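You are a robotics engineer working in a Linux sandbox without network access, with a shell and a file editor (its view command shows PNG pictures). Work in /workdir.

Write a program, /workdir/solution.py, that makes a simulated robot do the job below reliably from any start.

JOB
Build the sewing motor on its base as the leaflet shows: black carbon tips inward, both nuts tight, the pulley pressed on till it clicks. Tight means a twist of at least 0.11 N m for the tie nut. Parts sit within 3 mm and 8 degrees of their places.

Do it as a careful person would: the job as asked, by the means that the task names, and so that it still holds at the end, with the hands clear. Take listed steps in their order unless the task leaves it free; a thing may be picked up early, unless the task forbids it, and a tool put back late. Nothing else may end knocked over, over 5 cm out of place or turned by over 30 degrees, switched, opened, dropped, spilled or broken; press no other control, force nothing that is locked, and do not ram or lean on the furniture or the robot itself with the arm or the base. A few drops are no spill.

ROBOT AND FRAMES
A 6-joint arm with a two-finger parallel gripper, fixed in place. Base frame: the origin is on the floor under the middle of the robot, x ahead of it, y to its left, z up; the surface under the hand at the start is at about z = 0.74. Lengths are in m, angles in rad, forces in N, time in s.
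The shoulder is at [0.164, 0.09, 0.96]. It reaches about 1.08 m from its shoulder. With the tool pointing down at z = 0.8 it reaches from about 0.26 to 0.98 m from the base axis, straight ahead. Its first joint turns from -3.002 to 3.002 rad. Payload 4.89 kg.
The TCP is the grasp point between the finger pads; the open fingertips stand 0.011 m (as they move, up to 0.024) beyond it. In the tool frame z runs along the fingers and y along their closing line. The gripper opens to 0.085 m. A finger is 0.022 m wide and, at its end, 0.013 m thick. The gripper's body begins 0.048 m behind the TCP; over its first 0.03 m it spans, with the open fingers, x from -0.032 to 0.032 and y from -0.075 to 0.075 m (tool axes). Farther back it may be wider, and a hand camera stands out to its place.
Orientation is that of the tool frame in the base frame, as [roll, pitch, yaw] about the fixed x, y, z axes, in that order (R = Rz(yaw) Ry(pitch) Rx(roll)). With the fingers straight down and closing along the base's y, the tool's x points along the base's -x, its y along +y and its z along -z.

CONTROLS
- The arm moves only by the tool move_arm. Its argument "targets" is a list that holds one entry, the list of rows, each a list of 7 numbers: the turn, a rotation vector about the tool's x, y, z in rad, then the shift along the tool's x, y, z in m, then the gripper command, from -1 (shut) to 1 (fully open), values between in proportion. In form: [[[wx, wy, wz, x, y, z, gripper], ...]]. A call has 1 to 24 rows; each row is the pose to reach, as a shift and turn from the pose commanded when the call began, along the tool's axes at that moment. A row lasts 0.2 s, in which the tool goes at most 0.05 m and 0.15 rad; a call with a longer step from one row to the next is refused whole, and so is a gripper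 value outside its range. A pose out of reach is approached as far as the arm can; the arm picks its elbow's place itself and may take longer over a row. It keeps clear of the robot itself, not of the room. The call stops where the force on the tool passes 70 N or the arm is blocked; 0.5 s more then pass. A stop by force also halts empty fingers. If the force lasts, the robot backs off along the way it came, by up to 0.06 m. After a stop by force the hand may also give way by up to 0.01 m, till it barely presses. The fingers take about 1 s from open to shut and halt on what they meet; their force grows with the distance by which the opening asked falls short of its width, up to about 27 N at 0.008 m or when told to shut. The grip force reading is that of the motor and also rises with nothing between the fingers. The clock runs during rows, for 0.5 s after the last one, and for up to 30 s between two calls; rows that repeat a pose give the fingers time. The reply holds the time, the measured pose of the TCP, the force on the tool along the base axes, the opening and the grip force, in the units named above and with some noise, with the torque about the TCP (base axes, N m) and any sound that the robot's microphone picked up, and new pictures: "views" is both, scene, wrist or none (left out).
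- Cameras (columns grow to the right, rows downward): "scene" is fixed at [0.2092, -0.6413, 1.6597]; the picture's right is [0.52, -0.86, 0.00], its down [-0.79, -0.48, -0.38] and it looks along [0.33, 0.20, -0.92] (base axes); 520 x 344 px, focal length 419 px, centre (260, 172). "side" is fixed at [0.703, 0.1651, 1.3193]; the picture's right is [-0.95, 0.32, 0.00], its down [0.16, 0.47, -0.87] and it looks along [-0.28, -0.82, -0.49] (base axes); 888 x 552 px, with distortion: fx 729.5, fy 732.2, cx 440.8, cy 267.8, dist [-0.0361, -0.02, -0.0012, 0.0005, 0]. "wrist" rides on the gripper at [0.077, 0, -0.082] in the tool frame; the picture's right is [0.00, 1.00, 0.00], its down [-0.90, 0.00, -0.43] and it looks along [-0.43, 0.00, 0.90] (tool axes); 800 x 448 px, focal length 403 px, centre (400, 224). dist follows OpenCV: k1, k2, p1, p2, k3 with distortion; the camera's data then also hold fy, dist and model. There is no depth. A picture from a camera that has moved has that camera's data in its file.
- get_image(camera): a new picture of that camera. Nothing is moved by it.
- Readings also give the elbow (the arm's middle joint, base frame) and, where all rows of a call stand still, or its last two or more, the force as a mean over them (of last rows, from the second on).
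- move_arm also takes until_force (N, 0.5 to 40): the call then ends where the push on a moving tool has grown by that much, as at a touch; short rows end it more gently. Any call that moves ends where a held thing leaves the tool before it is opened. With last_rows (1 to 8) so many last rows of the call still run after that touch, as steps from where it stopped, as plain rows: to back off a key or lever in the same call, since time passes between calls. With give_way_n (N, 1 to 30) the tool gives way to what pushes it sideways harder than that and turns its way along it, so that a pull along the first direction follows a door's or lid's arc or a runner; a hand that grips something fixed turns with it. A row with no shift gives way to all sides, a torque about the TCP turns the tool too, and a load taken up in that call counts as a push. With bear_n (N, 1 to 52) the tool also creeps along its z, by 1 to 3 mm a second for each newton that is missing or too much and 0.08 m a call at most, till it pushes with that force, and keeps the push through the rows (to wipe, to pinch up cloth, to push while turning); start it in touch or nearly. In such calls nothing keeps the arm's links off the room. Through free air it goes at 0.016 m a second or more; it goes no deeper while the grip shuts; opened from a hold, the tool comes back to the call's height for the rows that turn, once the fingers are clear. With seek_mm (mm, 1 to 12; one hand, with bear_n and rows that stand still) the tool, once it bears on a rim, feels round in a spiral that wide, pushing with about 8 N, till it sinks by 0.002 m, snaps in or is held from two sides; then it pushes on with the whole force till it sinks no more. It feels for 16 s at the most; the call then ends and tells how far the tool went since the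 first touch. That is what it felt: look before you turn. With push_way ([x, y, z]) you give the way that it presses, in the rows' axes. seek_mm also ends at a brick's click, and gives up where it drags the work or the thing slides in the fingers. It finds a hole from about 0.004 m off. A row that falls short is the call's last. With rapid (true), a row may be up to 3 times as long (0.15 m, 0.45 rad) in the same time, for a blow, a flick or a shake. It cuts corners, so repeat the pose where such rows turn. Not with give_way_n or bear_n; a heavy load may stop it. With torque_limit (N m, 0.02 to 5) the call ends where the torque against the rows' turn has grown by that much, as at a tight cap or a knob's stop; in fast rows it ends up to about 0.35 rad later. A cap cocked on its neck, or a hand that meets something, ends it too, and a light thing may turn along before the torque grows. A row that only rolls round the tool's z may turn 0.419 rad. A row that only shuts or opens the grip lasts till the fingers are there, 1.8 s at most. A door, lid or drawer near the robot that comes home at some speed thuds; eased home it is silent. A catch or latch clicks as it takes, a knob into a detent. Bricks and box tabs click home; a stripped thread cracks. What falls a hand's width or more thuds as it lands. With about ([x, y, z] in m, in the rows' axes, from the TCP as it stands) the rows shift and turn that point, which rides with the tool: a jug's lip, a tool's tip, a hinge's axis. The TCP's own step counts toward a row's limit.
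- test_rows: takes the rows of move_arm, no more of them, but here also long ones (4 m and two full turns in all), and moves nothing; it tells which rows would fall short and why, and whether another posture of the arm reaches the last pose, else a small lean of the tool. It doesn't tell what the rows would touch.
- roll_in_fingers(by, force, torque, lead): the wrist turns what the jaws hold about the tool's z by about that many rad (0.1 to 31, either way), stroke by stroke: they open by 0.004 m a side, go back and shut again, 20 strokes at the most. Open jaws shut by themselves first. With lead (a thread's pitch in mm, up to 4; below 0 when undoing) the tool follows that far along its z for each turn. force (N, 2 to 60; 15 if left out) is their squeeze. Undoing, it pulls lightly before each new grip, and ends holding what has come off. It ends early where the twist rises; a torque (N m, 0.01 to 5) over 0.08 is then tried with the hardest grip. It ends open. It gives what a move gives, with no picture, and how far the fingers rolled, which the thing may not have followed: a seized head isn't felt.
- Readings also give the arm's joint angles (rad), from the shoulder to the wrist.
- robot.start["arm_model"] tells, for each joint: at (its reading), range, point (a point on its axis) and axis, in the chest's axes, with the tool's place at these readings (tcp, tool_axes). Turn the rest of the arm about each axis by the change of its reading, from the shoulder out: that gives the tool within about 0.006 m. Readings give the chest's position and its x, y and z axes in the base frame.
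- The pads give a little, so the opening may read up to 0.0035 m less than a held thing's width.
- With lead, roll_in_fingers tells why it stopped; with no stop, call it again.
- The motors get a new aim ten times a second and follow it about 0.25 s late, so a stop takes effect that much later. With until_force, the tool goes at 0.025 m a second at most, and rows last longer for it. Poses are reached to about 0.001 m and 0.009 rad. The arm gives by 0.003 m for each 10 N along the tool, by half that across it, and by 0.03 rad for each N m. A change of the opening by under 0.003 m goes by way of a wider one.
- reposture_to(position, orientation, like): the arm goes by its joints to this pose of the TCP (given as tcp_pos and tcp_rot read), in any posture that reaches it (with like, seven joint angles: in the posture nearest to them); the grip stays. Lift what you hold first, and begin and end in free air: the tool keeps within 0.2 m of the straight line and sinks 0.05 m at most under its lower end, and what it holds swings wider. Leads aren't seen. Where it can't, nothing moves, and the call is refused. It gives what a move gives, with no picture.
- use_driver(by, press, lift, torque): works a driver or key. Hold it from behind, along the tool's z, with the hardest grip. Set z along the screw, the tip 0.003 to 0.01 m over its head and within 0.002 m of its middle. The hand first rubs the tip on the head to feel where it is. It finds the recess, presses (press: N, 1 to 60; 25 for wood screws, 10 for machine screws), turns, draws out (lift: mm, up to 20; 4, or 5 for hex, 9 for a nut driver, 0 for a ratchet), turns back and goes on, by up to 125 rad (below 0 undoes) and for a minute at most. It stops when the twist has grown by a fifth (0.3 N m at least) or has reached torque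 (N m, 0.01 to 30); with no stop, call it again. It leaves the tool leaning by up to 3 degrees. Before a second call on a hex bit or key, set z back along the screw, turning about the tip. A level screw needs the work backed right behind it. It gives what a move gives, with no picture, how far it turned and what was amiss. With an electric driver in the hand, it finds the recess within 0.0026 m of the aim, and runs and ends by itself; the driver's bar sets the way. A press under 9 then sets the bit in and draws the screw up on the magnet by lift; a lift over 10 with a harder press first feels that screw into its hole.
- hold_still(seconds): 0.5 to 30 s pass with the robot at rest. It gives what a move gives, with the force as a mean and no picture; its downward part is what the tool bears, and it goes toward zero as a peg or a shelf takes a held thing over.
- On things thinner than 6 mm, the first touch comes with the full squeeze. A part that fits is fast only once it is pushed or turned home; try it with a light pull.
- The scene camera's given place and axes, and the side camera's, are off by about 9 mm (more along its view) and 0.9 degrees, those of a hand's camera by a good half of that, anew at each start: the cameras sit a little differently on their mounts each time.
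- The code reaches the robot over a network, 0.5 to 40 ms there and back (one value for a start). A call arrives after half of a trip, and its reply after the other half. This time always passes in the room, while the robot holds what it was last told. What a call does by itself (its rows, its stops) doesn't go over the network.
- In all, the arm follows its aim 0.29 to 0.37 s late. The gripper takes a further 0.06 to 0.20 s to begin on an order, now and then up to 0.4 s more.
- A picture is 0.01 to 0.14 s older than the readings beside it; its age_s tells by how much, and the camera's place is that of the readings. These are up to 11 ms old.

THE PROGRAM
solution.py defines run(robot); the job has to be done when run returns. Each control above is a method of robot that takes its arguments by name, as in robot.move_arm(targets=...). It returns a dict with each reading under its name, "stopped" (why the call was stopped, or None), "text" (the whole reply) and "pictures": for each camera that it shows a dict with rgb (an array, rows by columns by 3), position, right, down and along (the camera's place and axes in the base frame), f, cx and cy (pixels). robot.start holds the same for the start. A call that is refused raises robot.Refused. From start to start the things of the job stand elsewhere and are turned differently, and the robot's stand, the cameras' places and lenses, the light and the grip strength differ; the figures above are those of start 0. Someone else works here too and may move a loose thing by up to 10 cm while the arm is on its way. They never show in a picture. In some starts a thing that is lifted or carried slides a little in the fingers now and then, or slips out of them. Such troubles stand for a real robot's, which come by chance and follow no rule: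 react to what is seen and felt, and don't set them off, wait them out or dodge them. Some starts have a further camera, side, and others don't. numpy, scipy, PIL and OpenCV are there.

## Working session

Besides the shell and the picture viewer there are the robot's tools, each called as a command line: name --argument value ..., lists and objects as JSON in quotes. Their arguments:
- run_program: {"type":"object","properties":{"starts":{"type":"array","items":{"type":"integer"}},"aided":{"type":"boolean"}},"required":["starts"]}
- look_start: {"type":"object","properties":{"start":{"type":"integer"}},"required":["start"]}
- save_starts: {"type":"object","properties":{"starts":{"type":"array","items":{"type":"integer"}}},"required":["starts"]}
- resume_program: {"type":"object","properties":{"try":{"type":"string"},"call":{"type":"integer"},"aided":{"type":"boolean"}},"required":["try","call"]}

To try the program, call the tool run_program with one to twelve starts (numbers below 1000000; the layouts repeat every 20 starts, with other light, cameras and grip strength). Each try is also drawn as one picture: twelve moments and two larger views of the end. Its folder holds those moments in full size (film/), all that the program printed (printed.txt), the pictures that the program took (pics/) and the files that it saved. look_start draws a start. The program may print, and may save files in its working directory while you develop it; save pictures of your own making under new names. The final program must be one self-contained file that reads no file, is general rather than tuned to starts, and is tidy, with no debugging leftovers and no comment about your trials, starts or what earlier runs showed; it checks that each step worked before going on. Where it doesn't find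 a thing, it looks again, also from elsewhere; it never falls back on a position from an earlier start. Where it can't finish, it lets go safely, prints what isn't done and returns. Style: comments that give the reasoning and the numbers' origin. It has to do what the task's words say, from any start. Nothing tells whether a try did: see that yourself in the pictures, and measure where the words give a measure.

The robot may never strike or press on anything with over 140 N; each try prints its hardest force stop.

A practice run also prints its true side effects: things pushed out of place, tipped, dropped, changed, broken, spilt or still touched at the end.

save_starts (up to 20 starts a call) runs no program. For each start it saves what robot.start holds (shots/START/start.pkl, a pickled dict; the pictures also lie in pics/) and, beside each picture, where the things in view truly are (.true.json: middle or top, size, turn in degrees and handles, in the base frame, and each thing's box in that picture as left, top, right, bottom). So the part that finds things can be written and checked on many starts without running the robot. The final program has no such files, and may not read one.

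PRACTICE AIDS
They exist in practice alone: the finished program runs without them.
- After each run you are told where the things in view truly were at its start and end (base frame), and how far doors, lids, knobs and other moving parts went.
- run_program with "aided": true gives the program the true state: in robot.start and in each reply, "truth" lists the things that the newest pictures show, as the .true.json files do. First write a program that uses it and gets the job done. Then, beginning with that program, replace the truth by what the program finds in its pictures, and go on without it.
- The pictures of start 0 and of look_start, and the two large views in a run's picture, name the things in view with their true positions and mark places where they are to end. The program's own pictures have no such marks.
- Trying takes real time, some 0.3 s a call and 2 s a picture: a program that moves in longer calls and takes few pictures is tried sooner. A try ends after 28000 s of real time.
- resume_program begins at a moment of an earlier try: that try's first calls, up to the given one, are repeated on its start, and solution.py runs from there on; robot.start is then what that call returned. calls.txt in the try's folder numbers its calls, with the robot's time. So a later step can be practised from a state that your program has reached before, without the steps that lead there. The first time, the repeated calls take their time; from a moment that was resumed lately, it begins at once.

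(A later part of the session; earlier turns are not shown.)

```bash
cd /workdir && cat dev/src/30_shapes.py dev/src/40_fitting.py dev/load.py
```

```text
# ---------------------------------------------------------------- the shapes of the things
#
# Each shape has its origin in the middle of its foot. The sizes were measured in calibrated
# close-up pictures. Edges are what a fit looks for, solids tell which of them are hidden, and
# paints are spots of a telling colour.

def circle(radius, z, x=0.0, span=(0, 360)):
    count = max(6, int(radius * np.radians(span[1] - span[0]) / (0.8 + radius / 25)))
    angles = np.radians(span[0] + (np.arange(count) + 0.5) * (span[1] - span[0]) / count)
    cos, sin = np.cos(angles), np.sin(angles)
    points = np.column_stack([x + radius * cos, radius * sin, np.full(count, z)])
    return points, np.column_stack([-sin, cos, 0 * sin]), np.zeros(count)


def line(start, end, radius=0.0):
    start, way = np.array(start, float), np.subtract(end, start)
    length = np.linalg.norm(way)
    count = max(3, int(length / (0.8 + length / 50)))
    points = start + way * ((np.arange(count) + 1) / (count + 1))[:, None]
    return points, np.tile(way / length, (count, 1)), np.full(count, radius)


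def flanks(radius, z0, z1, x=0.0):
    """The outline of an upright cylinder; where it lies depends on the eye."""
    return [line((x, 0, z0), (x, 0, z1), side * radius) for side in (1, -1)]


def rectangle(x0, x1, y0, y1, z):
    corners = [(x0, y0, z), (x1, y0, z), (x1, y1, z), (x0, y1, z)]
    return [line(corners[k - 1], corners[k]) for k in range(4)]


def posts(x0, x1, y0, y1, z0, z1):
    return [line((x, y, z0), (x, y, z1)) for x in (x0, x1) for y in (y0, y1)]


def tube(inner, outer, z0, z1, x=0.0, wedge=None):
    """A solid of revolution, or with wedge only its two sectors that far round the x axis."""
    def inside(p):
        radius = np.hypot(p[..., 0] - x, p[..., 1])
        hit = (radius < outer - 0.25) & (p[..., 2] > z0 + 0.25) & (p[..., 2] < z1 - 0.25)
        hit &= radius > (inner + 0.25 if inner else -1)
        return hit if wedge is None else hit & (np.abs(p[..., 1]) < np.sin(np.radians(wedge)) * radius)
    return inside


def block(x0, x1, y0, y1, z0, z1):
    low, high = np.array([x0, y0, z0]) + 0.25, np.array([x1, y1, z1]) - 0.25
    return lambda p: np.all((p > low) & (p < high), axis=-1)


class Shape:
    def __init__(self, name, radius, height, edges, solids, paints, period=None):
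        self.name, self.radius, self.height = name, radius, height
        self.points, self.tangents, self.bulge = (np.concatenate(column) for column in zip(*edges))
        self.group = np.concatenate([np.full(len(edge[0]), k) for k, edge in enumerate(edges)])
        self.solids, self.paints = solids, paints
        self.period = period  # the turn after which it looks the same; None for a round thing

    def outline(self, pose, eye):
        """Edge points and their directions in the shape's own frame, as seen from the eye."""
        sight = (carry(inverse(pose), eye) - self.points)[:, :2]
        far = np.linalg.norm(sight, axis=1, keepdims=True) + 1e-9
        cos = np.minimum(np.abs(self.bulge)[:, None] / far, 1)
        across = sight[:, ::-1] * (-1, 1) * np.sign(self.bulge)[:, None]
        points = self.points.copy()
        points[:, :2] += np.abs(self.bulge)[:, None] * (sight * cos + across * np.sqrt(1 - cos ** 2)) / far
        return points, self.tangents

    def hides(self, pose, points, eye):
        """Whether the line of sight to each point runs through this shape."""
        points, eye = carry(inverse(pose), points), carry(inverse(pose), eye)
        way = (eye - points) / np.linalg.norm(eye - points, axis=1, keepdims=True)
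        path = points[:, None] + way[:, None] * np.r_[0.8:6:0.8, 6:130:2][:, None]
        near = (np.hypot(path[..., 0], path[..., 1]) < self.radius + 1) & (path[..., 2] < self.height + 1)
        hit = np.zeros(near.shape, bool)
        hit[near] = np.any([solid(path[near]) for solid in self.solids], axis=0)
        return hit.any(axis=1)


ROD_X, ROD_TOP = 38.0, 116.0   # the tie rods stand on the base's x axis
SIDES = (1, -1)

BASE = Shape(
    "motor base", 76, ROD_TOP,
    edges=[*rectangle(-62, 62, -44, 44, 13.6), circle(8, 26), circle(3.8, 25),
           circle(28, 14.3), circle(28, 27.5),
           *(edge for s in SIDES for edge in (
               *rectangle(-8.6, 8.6, s * 28.4, s * 39.8, 22.3),
               *rectangle(4.4, 7.4, s * 8.1, s * 21.3, 28.3), *rectangle(-7.4, -4.4, s * 8.1, s * 21.3, 28.3),
               *flanks(2.5, 26, 113, s * ROD_X)))],
    solids=[block(-62, 62, -44, 44, 2, 13.6), tube(0, 28, 13, 20), tube(22.5, 28, 19, 27.5), tube(22.5, 25, 27, 32.6),
            tube(16.5, 25, 19, 48, wedge=33), tube(22.5, 25, 47, 53, wedge=33), tube(3.8, 8, 19, 26),
            block(-44.5, -27, -7, 7, 13, 23), block(27, 44.5, -7, 7, 13, 23),
            *(tube(0, 2.7, 22, ROD_TOP, s * ROD_X) for s in SIDES)],
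    paints=[("brass", circle(6.5, 26)), ("black", circle(24, 32.6)), ("grey", circle(41, 14, span=(25, 65))),
            ("grey", circle(41, 14, span=(205, 245)))],
    period=np.pi)

BRUSH = Shape(   # the carbon tip faces -y; the red holder has a foot under it
    "carbon brush", 9, 25,
    edges=[*rectangle(-3.8, 3.8, -3.4, 6.3, 24.6), *rectangle(-3.8, 3.8, -6.3, 6.3, 0.3),
           *posts(-3.8, 3.8, -3.4, 6.3, 0, 25), *posts(-3.8, 3.8, -6.3, -6.3, 0, 6)[::2],
           *rectangle(-2.6, 2.6, -1.9, 4.9, 25), *rectangle(-3, 3, -6.5, -3.4, 21)[:3],
           *posts(-3, 3, -6.5, -6.5, 6.5, 21)[::2]],
    solids=[block(-3.8, 3.8, -3.4, 6.3, 0, 24.6), block(-3.8, 3.8, -6.3, 0, 0, 6), block(-3, 3, -6.5, 0, 5, 21)],
    paints=[("brass", circle(1.5, 25.2)), ("red", line((-4.1, 0, 3), (-4.1, 0, 22))),
            ("red", line((4.1, 0, 3), (4.1, 0, 22))), ("red", line((0, 5.1, 3), (0, 5.1, 22))),
            ("black", line((0, -7.6, 8), (0, -7.6, 19)))],
    period=2 * np.pi)

RING = Shape(   # the two coils lie on the x axis
    "field ring", 22, 30,
    edges=[circle(22, 28), circle(15.7, 28), circle(22, 0), *flanks(22, 1, 27),
           *(line((x * 5.6, y * 15.5, 28.5), (x * 7.4, y * 20.3, 28.5)) for x in SIDES for y in SIDES)],
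    solids=[tube(15.7, 22, 0, 28)],
    paints=[("copper", circle(19, 29.5, span=(-60, 60))), ("copper", circle(19, 29.5, span=(120, 240))),
            ("dull", circle(19, 28.1, span=(80, 100))), ("dull", circle(19, 28.1, span=(260, 280))),
            ("dull", circle(22.1, 14))],
    period=np.pi)

SHAFT_TOP = 107.0
ARMATURE = Shape(
    "armature", 15, SHAFT_TOP,
    edges=[*flanks(3, 63, 105), circle(2.6, 106.4), circle(4.7, 61), circle(14.5, 52), circle(12.3, 52.2),
           circle(14.5, 26), *flanks(14.5, 26, 52)],
    solids=[tube(0, 3, 0, 106.4), tube(0, 14.5, 26, 52), tube(0, 10, 51, 57), tube(0, 4.7, 56, 61), tube(0, 8, 8, 27)],
    paints=[("copper", circle(9, 58)), ("dull", circle(14.6, 40))])

FAN = Shape(
    "motor fan", 20, 13,
    edges=[circle(7, 13), circle(3.3, 13), circle(20, 0.6), *flanks(7, 2, 13)],
    solids=[tube(3.3, 7, 0, 13), tube(3.3, 20, 0, 0.6)],
    paints=[("pale", circle(5.2, 13.1)), ("pale", circle(15, 1.5))])

SHELL = Shape(
    "motor shell", 28, 68,
    edges=[circle(28, 68), circle(25.7, 68), circle(28, 0), circle(25.7, 0), *flanks(28, 1, 67)],
    solids=[tube(25.7, 28, 0, 68)],
    paints=[("blue", circle(26.9, 68.1)), ("blue", circle(28.1, 56)), ("blue", circle(25.6, 50))])

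COVER = Shape(   # the two ears lie on the x axis
    "end cover", 46, 21,
    edges=[circle(5.7, 21), circle(3.4, 21),
           *(edge for s, at in ((1, 0), (-1, 180)) for edge in (
               circle(28, 9.7, span=(at + 15, at + 165)), circle(28, 4.3, span=(at + 15, at + 165)),
               circle(7.5, 9.7, s * ROD_X, (at - 130, at + 130)), circle(7.5, 4.3, s * ROD_X, (at - 130, at + 130)),
               circle(3, 10, s * ROD_X)))],
    solids=[tube(3.4, 28, 4.3, 9.7), tube(3.4, 9, 9, 21), tube(3.4, 25, 0, 5),
            *(tube(3, 7.5, 4.3, 9.7, s * ROD_X) for s in SIDES)],
    paints=[("brass", circle(4.6, 21.1)), ("black", circle(25, 10.1)),
            *(("black", circle(5.3, 10.1, s * ROD_X)) for s in SIDES)],
    period=np.pi)

NUT = Shape(
    "tie nut", 9.2, 17,
    edges=[circle(8.9, 16.7), circle(2.8, 17), circle(9, 8), circle(7.5, 0.3), *flanks(9.1, 8, 17)],
    solids=[tube(2.8, 9, 8, 16.7), tube(2.8, 6, 0, 9), tube(2.8, 7.5, 0, 2)],
    paints=[("brass", circle(6, 17.1)), ("brass", circle(9.3, 12))])

PULLEY = Shape(
    "belt pulley", 11, 16,
    edges=[circle(10.1, 16), circle(11, 9.3), circle(11, 0.3), *flanks(11, 9.3, 15)],
    solids=[tube(0, 11, 9.3, 15), tube(0, 10.1, 14, 16), tube(0, 6, 0, 10), tube(0, 11, 0, 1)],
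    paints=[("steel", circle(7, 16.1)), ("steel", circle(3, 16.1))])


# ---------------------------------------------------------------- fitting shapes to pictures

# How far a fit may stray from its guess: shifts in mm, then turns in rad.
STANDING = (8, 8, 0.001, 1e-5, 1e-5, 0.15)
LOOSE = (5, 5, 5, 0.1, 0.1, 0.15)


def seen(view, points, things):
    """Which points the view shows, past the hand and the given (shape, pose) pairs."""
    shown = view.holds(view.project(points)) & ~view.hidden_by_hand(points)
    for shape, pose in things:
        shown[shown] = ~shape.hides(pose, points[shown], view.eye)
    return shown


def edge_matches(shape, pose, view, others, reach):
    """For each visible edge point, the best edge in the picture within reach (pixels) across it.

    Returns the points, their normals in the picture, where the edges lie along those, and how
    clear they are (0 to 1)."""
    points, tangents = shape.outline(pose, view.eye)
    index = np.flatnonzero(seen(view, carry(pose, points), [(shape, pose), *others]))
    at = view.project(carry(pose, points[index]))
    along = view.project(carry(pose, points[index] + 0.5 * tangents[index])) - at
    length = np.linalg.norm(along, axis=1)
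    # An edge that points at the camera is too short in the picture to tell anything.
    keep = length > 0.3 * 0.5 * view.f[0] / np.linalg.norm(pose[:3, 3] - view.eye)
    index, at, along = index[keep], at[keep], along[keep] / length[keep, None]
    normal = along[:, ::-1] * (1, -1)
    if not len(index):
        return points[index], normal, np.zeros(0), np.zeros(0), index
    steps = np.arange(-np.ceil(reach) - 1, np.ceil(reach) + 1.01, 0.5)
    across = at[:, None] + normal[:, None] * steps[:, None]
    profile = np.mean([sample(view.tone, across + k * along[:, None]) for k in (-1, 0, 1)], axis=0)
    slope = np.linalg.norm(profile[:, 2:] - profile[:, :-2], axis=2)
    left, mid, right = slope[:, :-2], slope[:, 1:-1], slope[:, 2:]
    clear = np.where((mid >= left) & (mid > right), mid ** 2 / (mid ** 2 + 0.04 ** 2), 0)
    offset = steps[2:-2] + 0.25 * (left - right) / np.minimum(left + right - 2 * mid, -1e-6)
    best = np.arange(len(index)), np.argmax(clear * np.sqrt(mid) * np.exp(-(steps[2:-2] / reach) ** 2), axis=1)
    found = np.sum(at * normal, axis=1) + np.clip(offset[best], -reach - 1, reach + 1)
    return points[index], normal, found, clear[best], index


def fit(shape, guess, views, stray=STANDING, others=(), axes=np.eye(4), reaches=(7, 4, 2, 1.2, 1.2)):
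    """Moves the shape till its edges lie on those of the pictures.

    stray is counted along and about the axes of that frame, through the frame's origin if one is
    given. Returns the pose and its support: the share of its visible edges that the pictures show."""
    pivot = axes if axes[:3, 3].any() else frame(guess[:3, 3])
    local = inverse(pivot) @ guess
    stray = np.array(stray, float)

    def posed(x):
        return pivot @ frame(x[:3] * stray[:3], x[3:] * stray[3:]) @ local

    x, support = np.zeros(6), 0.0
    for reach in reaches:
        matches = [edge_matches(shape, posed(x), view, others, reach) for view in views]
        clear = np.concatenate([match[3] for match in matches])
        if len(clear) < 10:
            return guess, 0.0

        def misses(x):
            pose = posed(x)
            return np.concatenate([np.sum(view.project(carry(pose, points)) * normal, axis=1) - found
                                   for view, (points, normal, found, *_) in zip(views, matches)])

        miss = misses(x)
        slopes = np.column_stack([(misses(x + 0.01 * unit) - miss) / 0.01 for unit in np.eye(6)])
        step = np.zeros(6)
        for scale in reach * np.array([1, 0.7, 0.5, 0.35, 0.35]):
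            weights = clear / (1 + ((miss + slopes @ step) / scale) ** 2) ** 2
            step = -np.linalg.solve(slopes.T * weights @ slopes + np.eye(6), slopes.T * weights @ miss + x)
        x = x + step
        support = np.mean(clear * np.exp(-(misses(x) / 0.9) ** 2))
    return posed(x), support


import glob,pickle,sys,time,json,os
for f in sorted(glob.glob('/workdir/dev/src/[1-4]*.py')): exec(compile(open(f).read(),f,'exec'))
np.set_printoptions(precision=2,suppress=True,linewidth=170)
def handof(r):
    return frame(1000*np.array(r['tcp_pos']),Rotation.from_euler('xyz',r['tcp_rot']).as_rotvec())
def load(f,mount=np.eye(4)):
    d=pickle.load(open(f,'rb')); r=d['reading']; v=View(d,r['grip_width']*1000,mount); v.name=f; return v
def mount_of(run):
    return np.load(run+'/mount.npy')
def draw(view,things,scale=4,size=None,others=(),label='',centre=None):
    P=np.concatenate([view.project(carry(p,s.points)) for s,p in things]); lo=P.min(0)-10; hi=P.max(0)+10
    c=(lo+hi)/2 if centre is None else view.project(centre); half=max(hi-lo)/2; 
    if size: scale=size/2/half
    n=int(2*half*scale)
    A=np.array([[-scale,0,n/2+scale*c[0]],[0,-scale,n/2+scale*c[1]]])
    im=cv2.warpAffine(view.rgb[:,:,::-1],A,(n,n),flags=cv2.INTER_CUBIC); im=(255*(im/255.)**0.7).astype(np.uint8)
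    for s,p in things:
        pts,_=s.outline(p,view.eye); W=carry(p,pts); ok=seen(view,W,[*things,*others])
        for q in view.project(W[ok])@A[:,:2].T+A[:,2]: cv2.circle(im,(int(q[0]*16),int(q[1]*16)),14,(0,255,0),-1,cv2.LINE_AA,4)
    cv2.putText(im,label,(2,14),0,0.5,(0,255,255),1)
    return im
def sheet(ims,cols,out):
    h=max(i.shape[0] for i in ims); w=max(i.shape[1] for i in ims)
    ims=[cv2.copyMakeBorder(i,0,h-i.shape[0],0,w-i.shape[1],0) for i in ims]
    while len(ims)%cols: ims.append(np.zeros_like(ims[0]))
    cv2.imwrite(out,np.vstack([np.hstack(ims[r:r+cols]) for r in range(0,len(ims),cols)]))
SH={'base':(BASE,'motor base'),'brush':(BRUSH,'carbon brush'),'ring':(RING,'field ring'),'arm':(ARMATURE,'armature'),'fan':(FAN,'motor fan'),'shell':(SHELL,'motor shell'),'cover':(COVER,'end cover'),'nut':(NUT,'tie nut'),'pulley':(PULLEY,'belt pulley')}
def truth_pose(T,key):
    t=T[SH[key][1]]; p=upright([t['centre'][0]*1000,t['centre'][1]*1000,739.8+(0 if key=='base' else FELT)],np.radians(t['yaw']))
    return p
```

```bash
cd /workdir && cat dev/lib0.py dev/e5.py dev/tune.py dev/t_fit.py dev/mont.py
```

```text
import numpy as np, cv2, pickle
from scipy.spatial.transform import Rotation as Rot
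def Rdown(heading, tilt=0.0):
    # tool pointing down; -x_tool along heading; tilt>0 swings the fingers toward the heading
    R = Rot.from_euler('z', heading).as_matrix() @ np.array([[-1,0,0],[0,1,0],[0,0,-1.]])
    return R @ Rot.from_euler('y', -tilt).as_matrix()
class Arm:
    def __init__(s, robot):
        s.r = robot; s.last = robot.start; s.sync(); s.g = 1.0; s.n=0
    def sync(s):
        s.p = np.array(s.last['tcp_pos'],float); s.R = Rot.from_euler('xyz', s.last['tcp_rot']).as_matrix()
    def go(s, p=None, R=None, g=None, step=0.045, rstep=0.14, hold=0, views='none', **kw):
        p = s.p if p is None else np.array(p,float); R = s.R if R is None else R
        if g is not None: s.g = g
        rv = Rot.from_matrix(s.R.T @ R).as_rotvec()
        n = max(1,int(np.ceil(max(np.linalg.norm(p-s.p)/step, np.linalg.norm(rv)/rstep))))
        poses = [(s.p+(p-s.p)*k/n, s.R@Rot.from_rotvec(rv*k/n).as_matrix()) for k in range(1,n+1)]
        poses += [poses[-1]]*hold
        while poses:
            ch, poses = poses[:24], poses[24:]
            rows = [list(map(float,[*Rot.from_matrix(s.R.T@Q).as_rotvec(), *(s.R.T@(q-s.p)), s.g])) for q,Q in ch]
            s.last = s.r.move_arm(targets=[rows], views=views if not poses else 'none', **kw)
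            s.p, s.R = ch[-1]
            if s.last['stopped']:
                print('STOP', s.last['stopped']); s.sync(); break
        return s.last
    def snap(s, name, cam='wrist'):
        r = s.r.get_image(camera=cam)
        d = dict(r['pictures'][cam]); 
        d['reading']={k:v for k,v in s.last.items() if k!='pictures'}
        d['truth']=r.get('truth')
        pickle.dump(d, open(name+'.pkl','wb'))
        cv2.imwrite(name+'.png', d['rgb'][:,:,::-1])
        return d
    def look(s, name, target, dist, heading, tilt):
        R = Rdown(heading, tilt)
        along = R@np.array([-0.43,0,0.903]); cam = np.array(target)-along*dist
        s.go(cam - R@np.array([0.077,0,-0.082]), R, hold=2)

        return s.snap(name)
def run(robot):
    a = Arm(robot)
    sc=robot.start['pictures']['scene']; W=sc['position']+sc['along']*(0.74-sc['position'][2])/sc['along'][2]
    h=np.arctan2(W[1],W[0])
    a.go([*a.p[:2],1.1])
    a.look('ov',W,0.50,h,-0.2)
    T=a.r.get_image(camera='scene')['truth']; 
    T={(t['name']+('2' if any(u['name']==t['name'] for u in T[:i]) else '')):t for i,t in enumerate(T)}
    for i,t in enumerate(robot.start['truth']):
        T.setdefault(t['name']+('2' if any(u['name']==t['name'] for u in robot.start['truth'][:i]) else ''),t)
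    pickle.dump(T,open('T.pk','wb'))
    c=np.array(T['end cover']['centre']); B=np.array(T['motor base']['centre']); hb=np.radians(T['motor base']['yaw']+90)
    M=(2*c+B)/3; M[2]=0.75
    a.look('c0',M,0.36,h,-0.2)
    a.look('c1',c,0.28,h+1.3,-0.3)
    a.look('c2',c,0.30,h+1.3,0.3)
    a.look('c3',c,0.27,h,0.2)
    a.look('c4',c,0.30,h-1.3,0.3)
    a.look('c5',c,0.28,h-1.3,-0.3)
    ht=np.radians(T['end cover']['yaw']-90)
    for n,key,dh,z in [('brush','carbon brush',np.pi/2,0.82),('nut','tie nut',0,0.82),('pulley','belt pulley',0,0.84),('cover','end cover',np.pi/2,0.84),('fan','motor fan',np.pi/2,0.82),('ring','field ring',np.pi/2,0.88),('arm','armature',np.pi/2,0.89),('shell','motor shell',np.pi/2,0.88)]:
        a.go([*a.p[:2],0.9]); a.go([*T[key]['centre'][:2],0.9],Rdown(ht+dh)); a.go([*a.p[:2],z],hold=1); a.snap(n)
    a.go([*a.p[:2],0.9])
    for i,dh in enumerate([np.pi/2,0,-np.pi/2]):
        a.go([*B[:2],0.89],Rdown(hb+dh),hold=1); a.snap(f'b{i}')
exec(open('dev/load.py').read())
def datasets(k):
    out=[]
    for run in sorted(glob.glob('runs/006*')):
        T=pickle.load(open(run+'/T.pk','rb')); M=mount_of(run)
        N=[f'c{i}' for i in range(1,6)]+'brush nut pulley cover fan ring arm shell b0 b1 b2'.split()
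        V=[load(f'{run}/{n}.pkl',M) for n in N]; g=truth_pose(T,k)
        V=[v for v in V if v.holds(v.project(g[:3,3]),20) and np.linalg.norm(v.eye-g[:3,3])<330]
        out.append([g,V])
    run='runs/003_start0'; M=mount_of(run); T={}
    for t in json.load(open('shots/0/pics/000_scene.true.json'))['things']: T.setdefault(t['name'],t)
    g=truth_pose(T,k); V=[load(f,M) for f in glob.glob(run+'/*.pkl') if '/g' not in f]
    out.append([g,[v for v in V if v.holds(v.project(g[:3,3]),20) and np.linalg.norm(v.eye-g[:3,3])<240]])
    return out
def tune(S,D,iters=5,stray=STANDING):
    G=S.group.max()+1; P0=S.points.copy(); B0=S.bulge.copy(); tot=np.zeros((G,2))
    dirs=np.zeros((len(P0),2,3)); kind=[]
    for g in range(G):
        m=S.group==g; t=S.tangents[m]
        if B0[m][0]!=0: kind.append('flank')
        elif abs(t[0,2])>0.9: kind.append('post'); dirs[m,0]=[1,0,0]; dirs[m,1]=[0,1,0]
        else:
            kind.append('circle' if np.ptp(t,axis=0).max()>1e-6 else 'line'); n=np.c_[t[:,1],-t[:,0],0*t[:,0]]
            if kind[-1]=='line': n=n*np.sign(n[0]@(np.array([1,1.1,0])))
            dirs[m,0]=n; dirs[m,1]=[0,0,1]
    for it in range(iters):
        rows=[]; sup=[]
        for d in D:
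            d[0],s=fit(S,d[0],d[1],stray,reaches=(3,1.5,1.2) if it else (7,4,2,1.2)); p=d[0]; sup.append(s)
            for v in d[1]:
                pts,n,f,c,idx=edge_matches(S,p,v,(),2.0 if it<3 else 1.5)
                if not len(idx): continue
                e=lambda q:np.sum(v.project(carry(p,q))*n,1)
                dd=dirs[idx].copy(); fl=B0[idx]!=0
                r=pts[fl]-S.points[idx][fl]; dd[fl,0]=r/np.linalg.norm(r,axis=1,keepdims=True)
                rows.append(np.c_[S.group[idx],f-e(pts),e(pts+dd[:,0]*.1)*10-e(pts)*10,e(pts+dd[:,1]*.1)*10-e(pts)*10,c])
        R=np.vstack(rows); info=[]
        for g in range(G):
            r=R[R[:,0]==g]; x=np.zeros(2)
            for _ in range(6):
                w=r[:,4]/(1+((r[:,1]-r[:,2:4]@x)/0.5)**2)**2
                x=np.linalg.solve(r[:,2:4].T*w@r[:,2:4]+np.eye(2)*5,r[:,2:4].T*w@r[:,1])
            tot[g]+=x; m=S.group==g
            if kind[g]=='flank': S.bulge[m]=B0[m]+np.sign(B0[m])*tot[g,0]
            else: S.points[m]=P0[m]+dirs[m,0]*tot[g,0]+dirs[m,1]*tot[g,1]
            info.append((len(r),np.mean(r[:,4]*np.exp(-((r[:,1]-r[:,2:4]@x)/.9)**2)) if len(r) else 0))
    print('==',S.name,'support',np.round(np.mean(sup),2))
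    for g in range(G):
        m=S.group==g; q=S.points[m]; q0=P0[m]
        if kind[g]=='circle':
            c=np.linalg.lstsq(np.c_[2*q[:,:2],np.ones(len(q))],(q[:,:2]**2).sum(1),rcond=None)[0]; r=np.sqrt(c[2]+c[:2]@c[:2])
            txt=f'x={c[0]:.0f} r {r-tot[g,0]:.1f}->{r:.2f} z {q0[0,2]:.1f}->{q[0,2]:.2f}'
        elif kind[g]=='flank': txt=f'r {B0[m][0]:.1f}->{S.bulge[m][0]:.2f}'
        else: txt=f'mid {q0.mean(0)}->{q.mean(0)}'
        print(' ',kind[g],txt,f'q={info[g][1]:.2f}')
if __name__=='__main__':
    for k in sys.argv[1:]: tune(SH[k][0],datasets(k))
exec(open('dev/load.py').read())
run='runs/006_start3'; T=pickle.load(open(run+'/T.pk','rb')); M=mount_of(run)
C=[load(f'{run}/c{i}.pkl',M) for i in range(6)]
ims=[]
for k,(S,_) in SH.items():
    V=[load(f'{run}/{n}.pkl',M) for n in ([k] if k!='base' else ['b1','b0','b2'])]
    g=truth_pose(T,k); t=time.time(); p,s=fit(S,g,V+C); t=time.time()-t
    p1,s1=fit(S,g,V[:1]); p2,s2=fit(S,g,V+C,LOOSE)
    print(k,(inverse(g)@p)[:3,3],round(np.degrees(yaw_of(inverse(g)@p)),2),round(s,2),'single',(inverse(p)@p1)[:3,3],round(s1,2),'loose',(inverse(p)@p2)[:3,3],turn_of(inverse(p)@p2)*1000,round(t,2))
    ims.append(draw(V[0],[(S,p)],size=520,label=k))
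sheet(ims,3,'v/a.png')
import sys,cv2,numpy as np
# usage: mont.py out cols scale rot180 files...
out,cols,sc,rot=sys.argv[1],int(sys.argv[2]),float(sys.argv[3]),int(sys.argv[4])
ims=[]
for f in sys.argv[5:]:
    crop=None
    if ':' in f:
        f,c=f.split(':'); crop=list(map(int,c.split(',')))
    i=cv2.imread(f)
    if crop: i=i[crop[1]:crop[3],crop[0]:crop[2]]
    if rot&1: i=i[::-1,::-1]
    if rot&2: i=(255*(i/255.)**0.55).astype(np.uint8)
    i=cv2.resize(i,None,fx=sc,fy=sc,interpolation=cv2.INTER_CUBIC if sc>=1 else cv2.INTER_AREA)
    cv2.putText(i,f.split('/')[-1][:-4],(2,12),cv2.FONT_HERSHEY_SIMPLEX,0.45,(0,255,255),1)
    ims.append(i)
h=max(i.shape[0] for i in ims); w=max(i.shape[1] for i in ims)
ims=[cv2.copyMakeBorder(i,0,h-i.shape[0],0,w-i.shape[1],0) for i in ims]
while len(ims)%cols: ims.append(np.zeros_like(ims[0]))
cv2.imwrite(out,np.vstack([np.hstack(ims[r:r+cols]) for r in range(0,len(ims),cols)]))
```

View /workdir/runs/006_start3/ov.png

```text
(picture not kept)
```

```bash
cd /workdir && python3 dev/mont.py v/a.png 2 1 1 runs/006_start3/{c0,c3,b0,b1,ring,brush}.png; cat shots/0/pics/000_scene.true.json | head -c 3000
```

```text
{"time_s": 0.0, "things": [{"name": "motor base", "centre": [0.647, -0.435, 0.798], "size": [0.124, 0.088, 0.116], "yaw": -122.0, "tilt": 0, "foot_top_z": [0.74, 0.856], "box": [251, 98, 306, 163]}, {"name": "carbon brush", "centre": [0.446, -0.455, 0.758], "size": [0.008, 0.013, 0.025], "yaw": -135.0, "tilt": 0, "foot_top_z": [0.746, 0.771], "box": [238, 200, 244, 207]}, {"name": "carbon brush", "centre": [0.413, -0.489, 0.758], "size": [0.008, 0.013, 0.025], "yaw": -135.0, "tilt": 0, "foot_top_z": [0.746, 0.771], "box": [243, 220, 249, 227]}, {"name": "field ring", "centre": [0.548, -0.576, 0.761], "size": [0.044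, 0.044, 0.03], "yaw": 45.0, "tilt": 0, "foot_top_z": [0.746, 0.775], "box": [300, 182, 320, 204]}, {"name": "armature", "centre": [0.485, -0.64, 0.799], "size": [0.029, 0.029, 0.107], "yaw": 45.0, "tilt": 0, "foot_top_z": [0.746, 0.853], "box": [316, 217, 331, 235]}, {"name": "motor fan", "centre": [0.488, -0.517, 0.752], "size": [0.04, 0.04, 0.013], "yaw": 45.0, "tilt": 0, "foot_top_z": [0.746, 0.759], "box": [265, 195, 283, 212]}, {"name": "motor shell", "centre": [0.425, -0.701, 0.78], "size": [0.056, 0.056, 0.068], "yaw": -135.0, "tilt": 0, "foot_top_z": [0.746, 0.814], "box": [320, 250, 352, 283]}, {"name": "end cover", "centre": [0.424, -0.588, 0.756], "size": [0.091, 0.056, 0.021], "yaw": 45.0, "tilt": 0, "foot_top_z": [0.746, 0.767], "box": [274, 222, 300, 263]}, {"name": "tie nut", "centre": [0.359, -0.544, 0.754], "size": [0.018, 0.018, 0.017], "yaw": 45.0, "tilt": 0, "foot_top_z": [0.746, 0.763], "box": [250, 252, 259, 262]}, {"name": "tie nut", "centre": [0.317, -0.587, 0.754], "size": [0.018, 0.018, 0.017], "yaw": 45.0, "tilt": 0, "foot_top_z": [0.746, 0.763], "box": [257, 280, 266, 290]}, {"name": "belt pulley", "centre": [0.358, -0.649, 0.754], "size": [0.022, 0.022, 0.016], "yaw": 45.0, "tilt": 0, "foot_top_z": [0.746, 0.762], "box": [291, 278, 302, 289]}, {"name": "motor parts tray", "centre": [0.437, -0.586, 0.754], "size": [0.28, 0.25, 0.028], "yaw": -135.0, "tilt": 0, "foot_top_z": [0.74, 0.768], "box": [221, 168, 364, 317]}]}
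```

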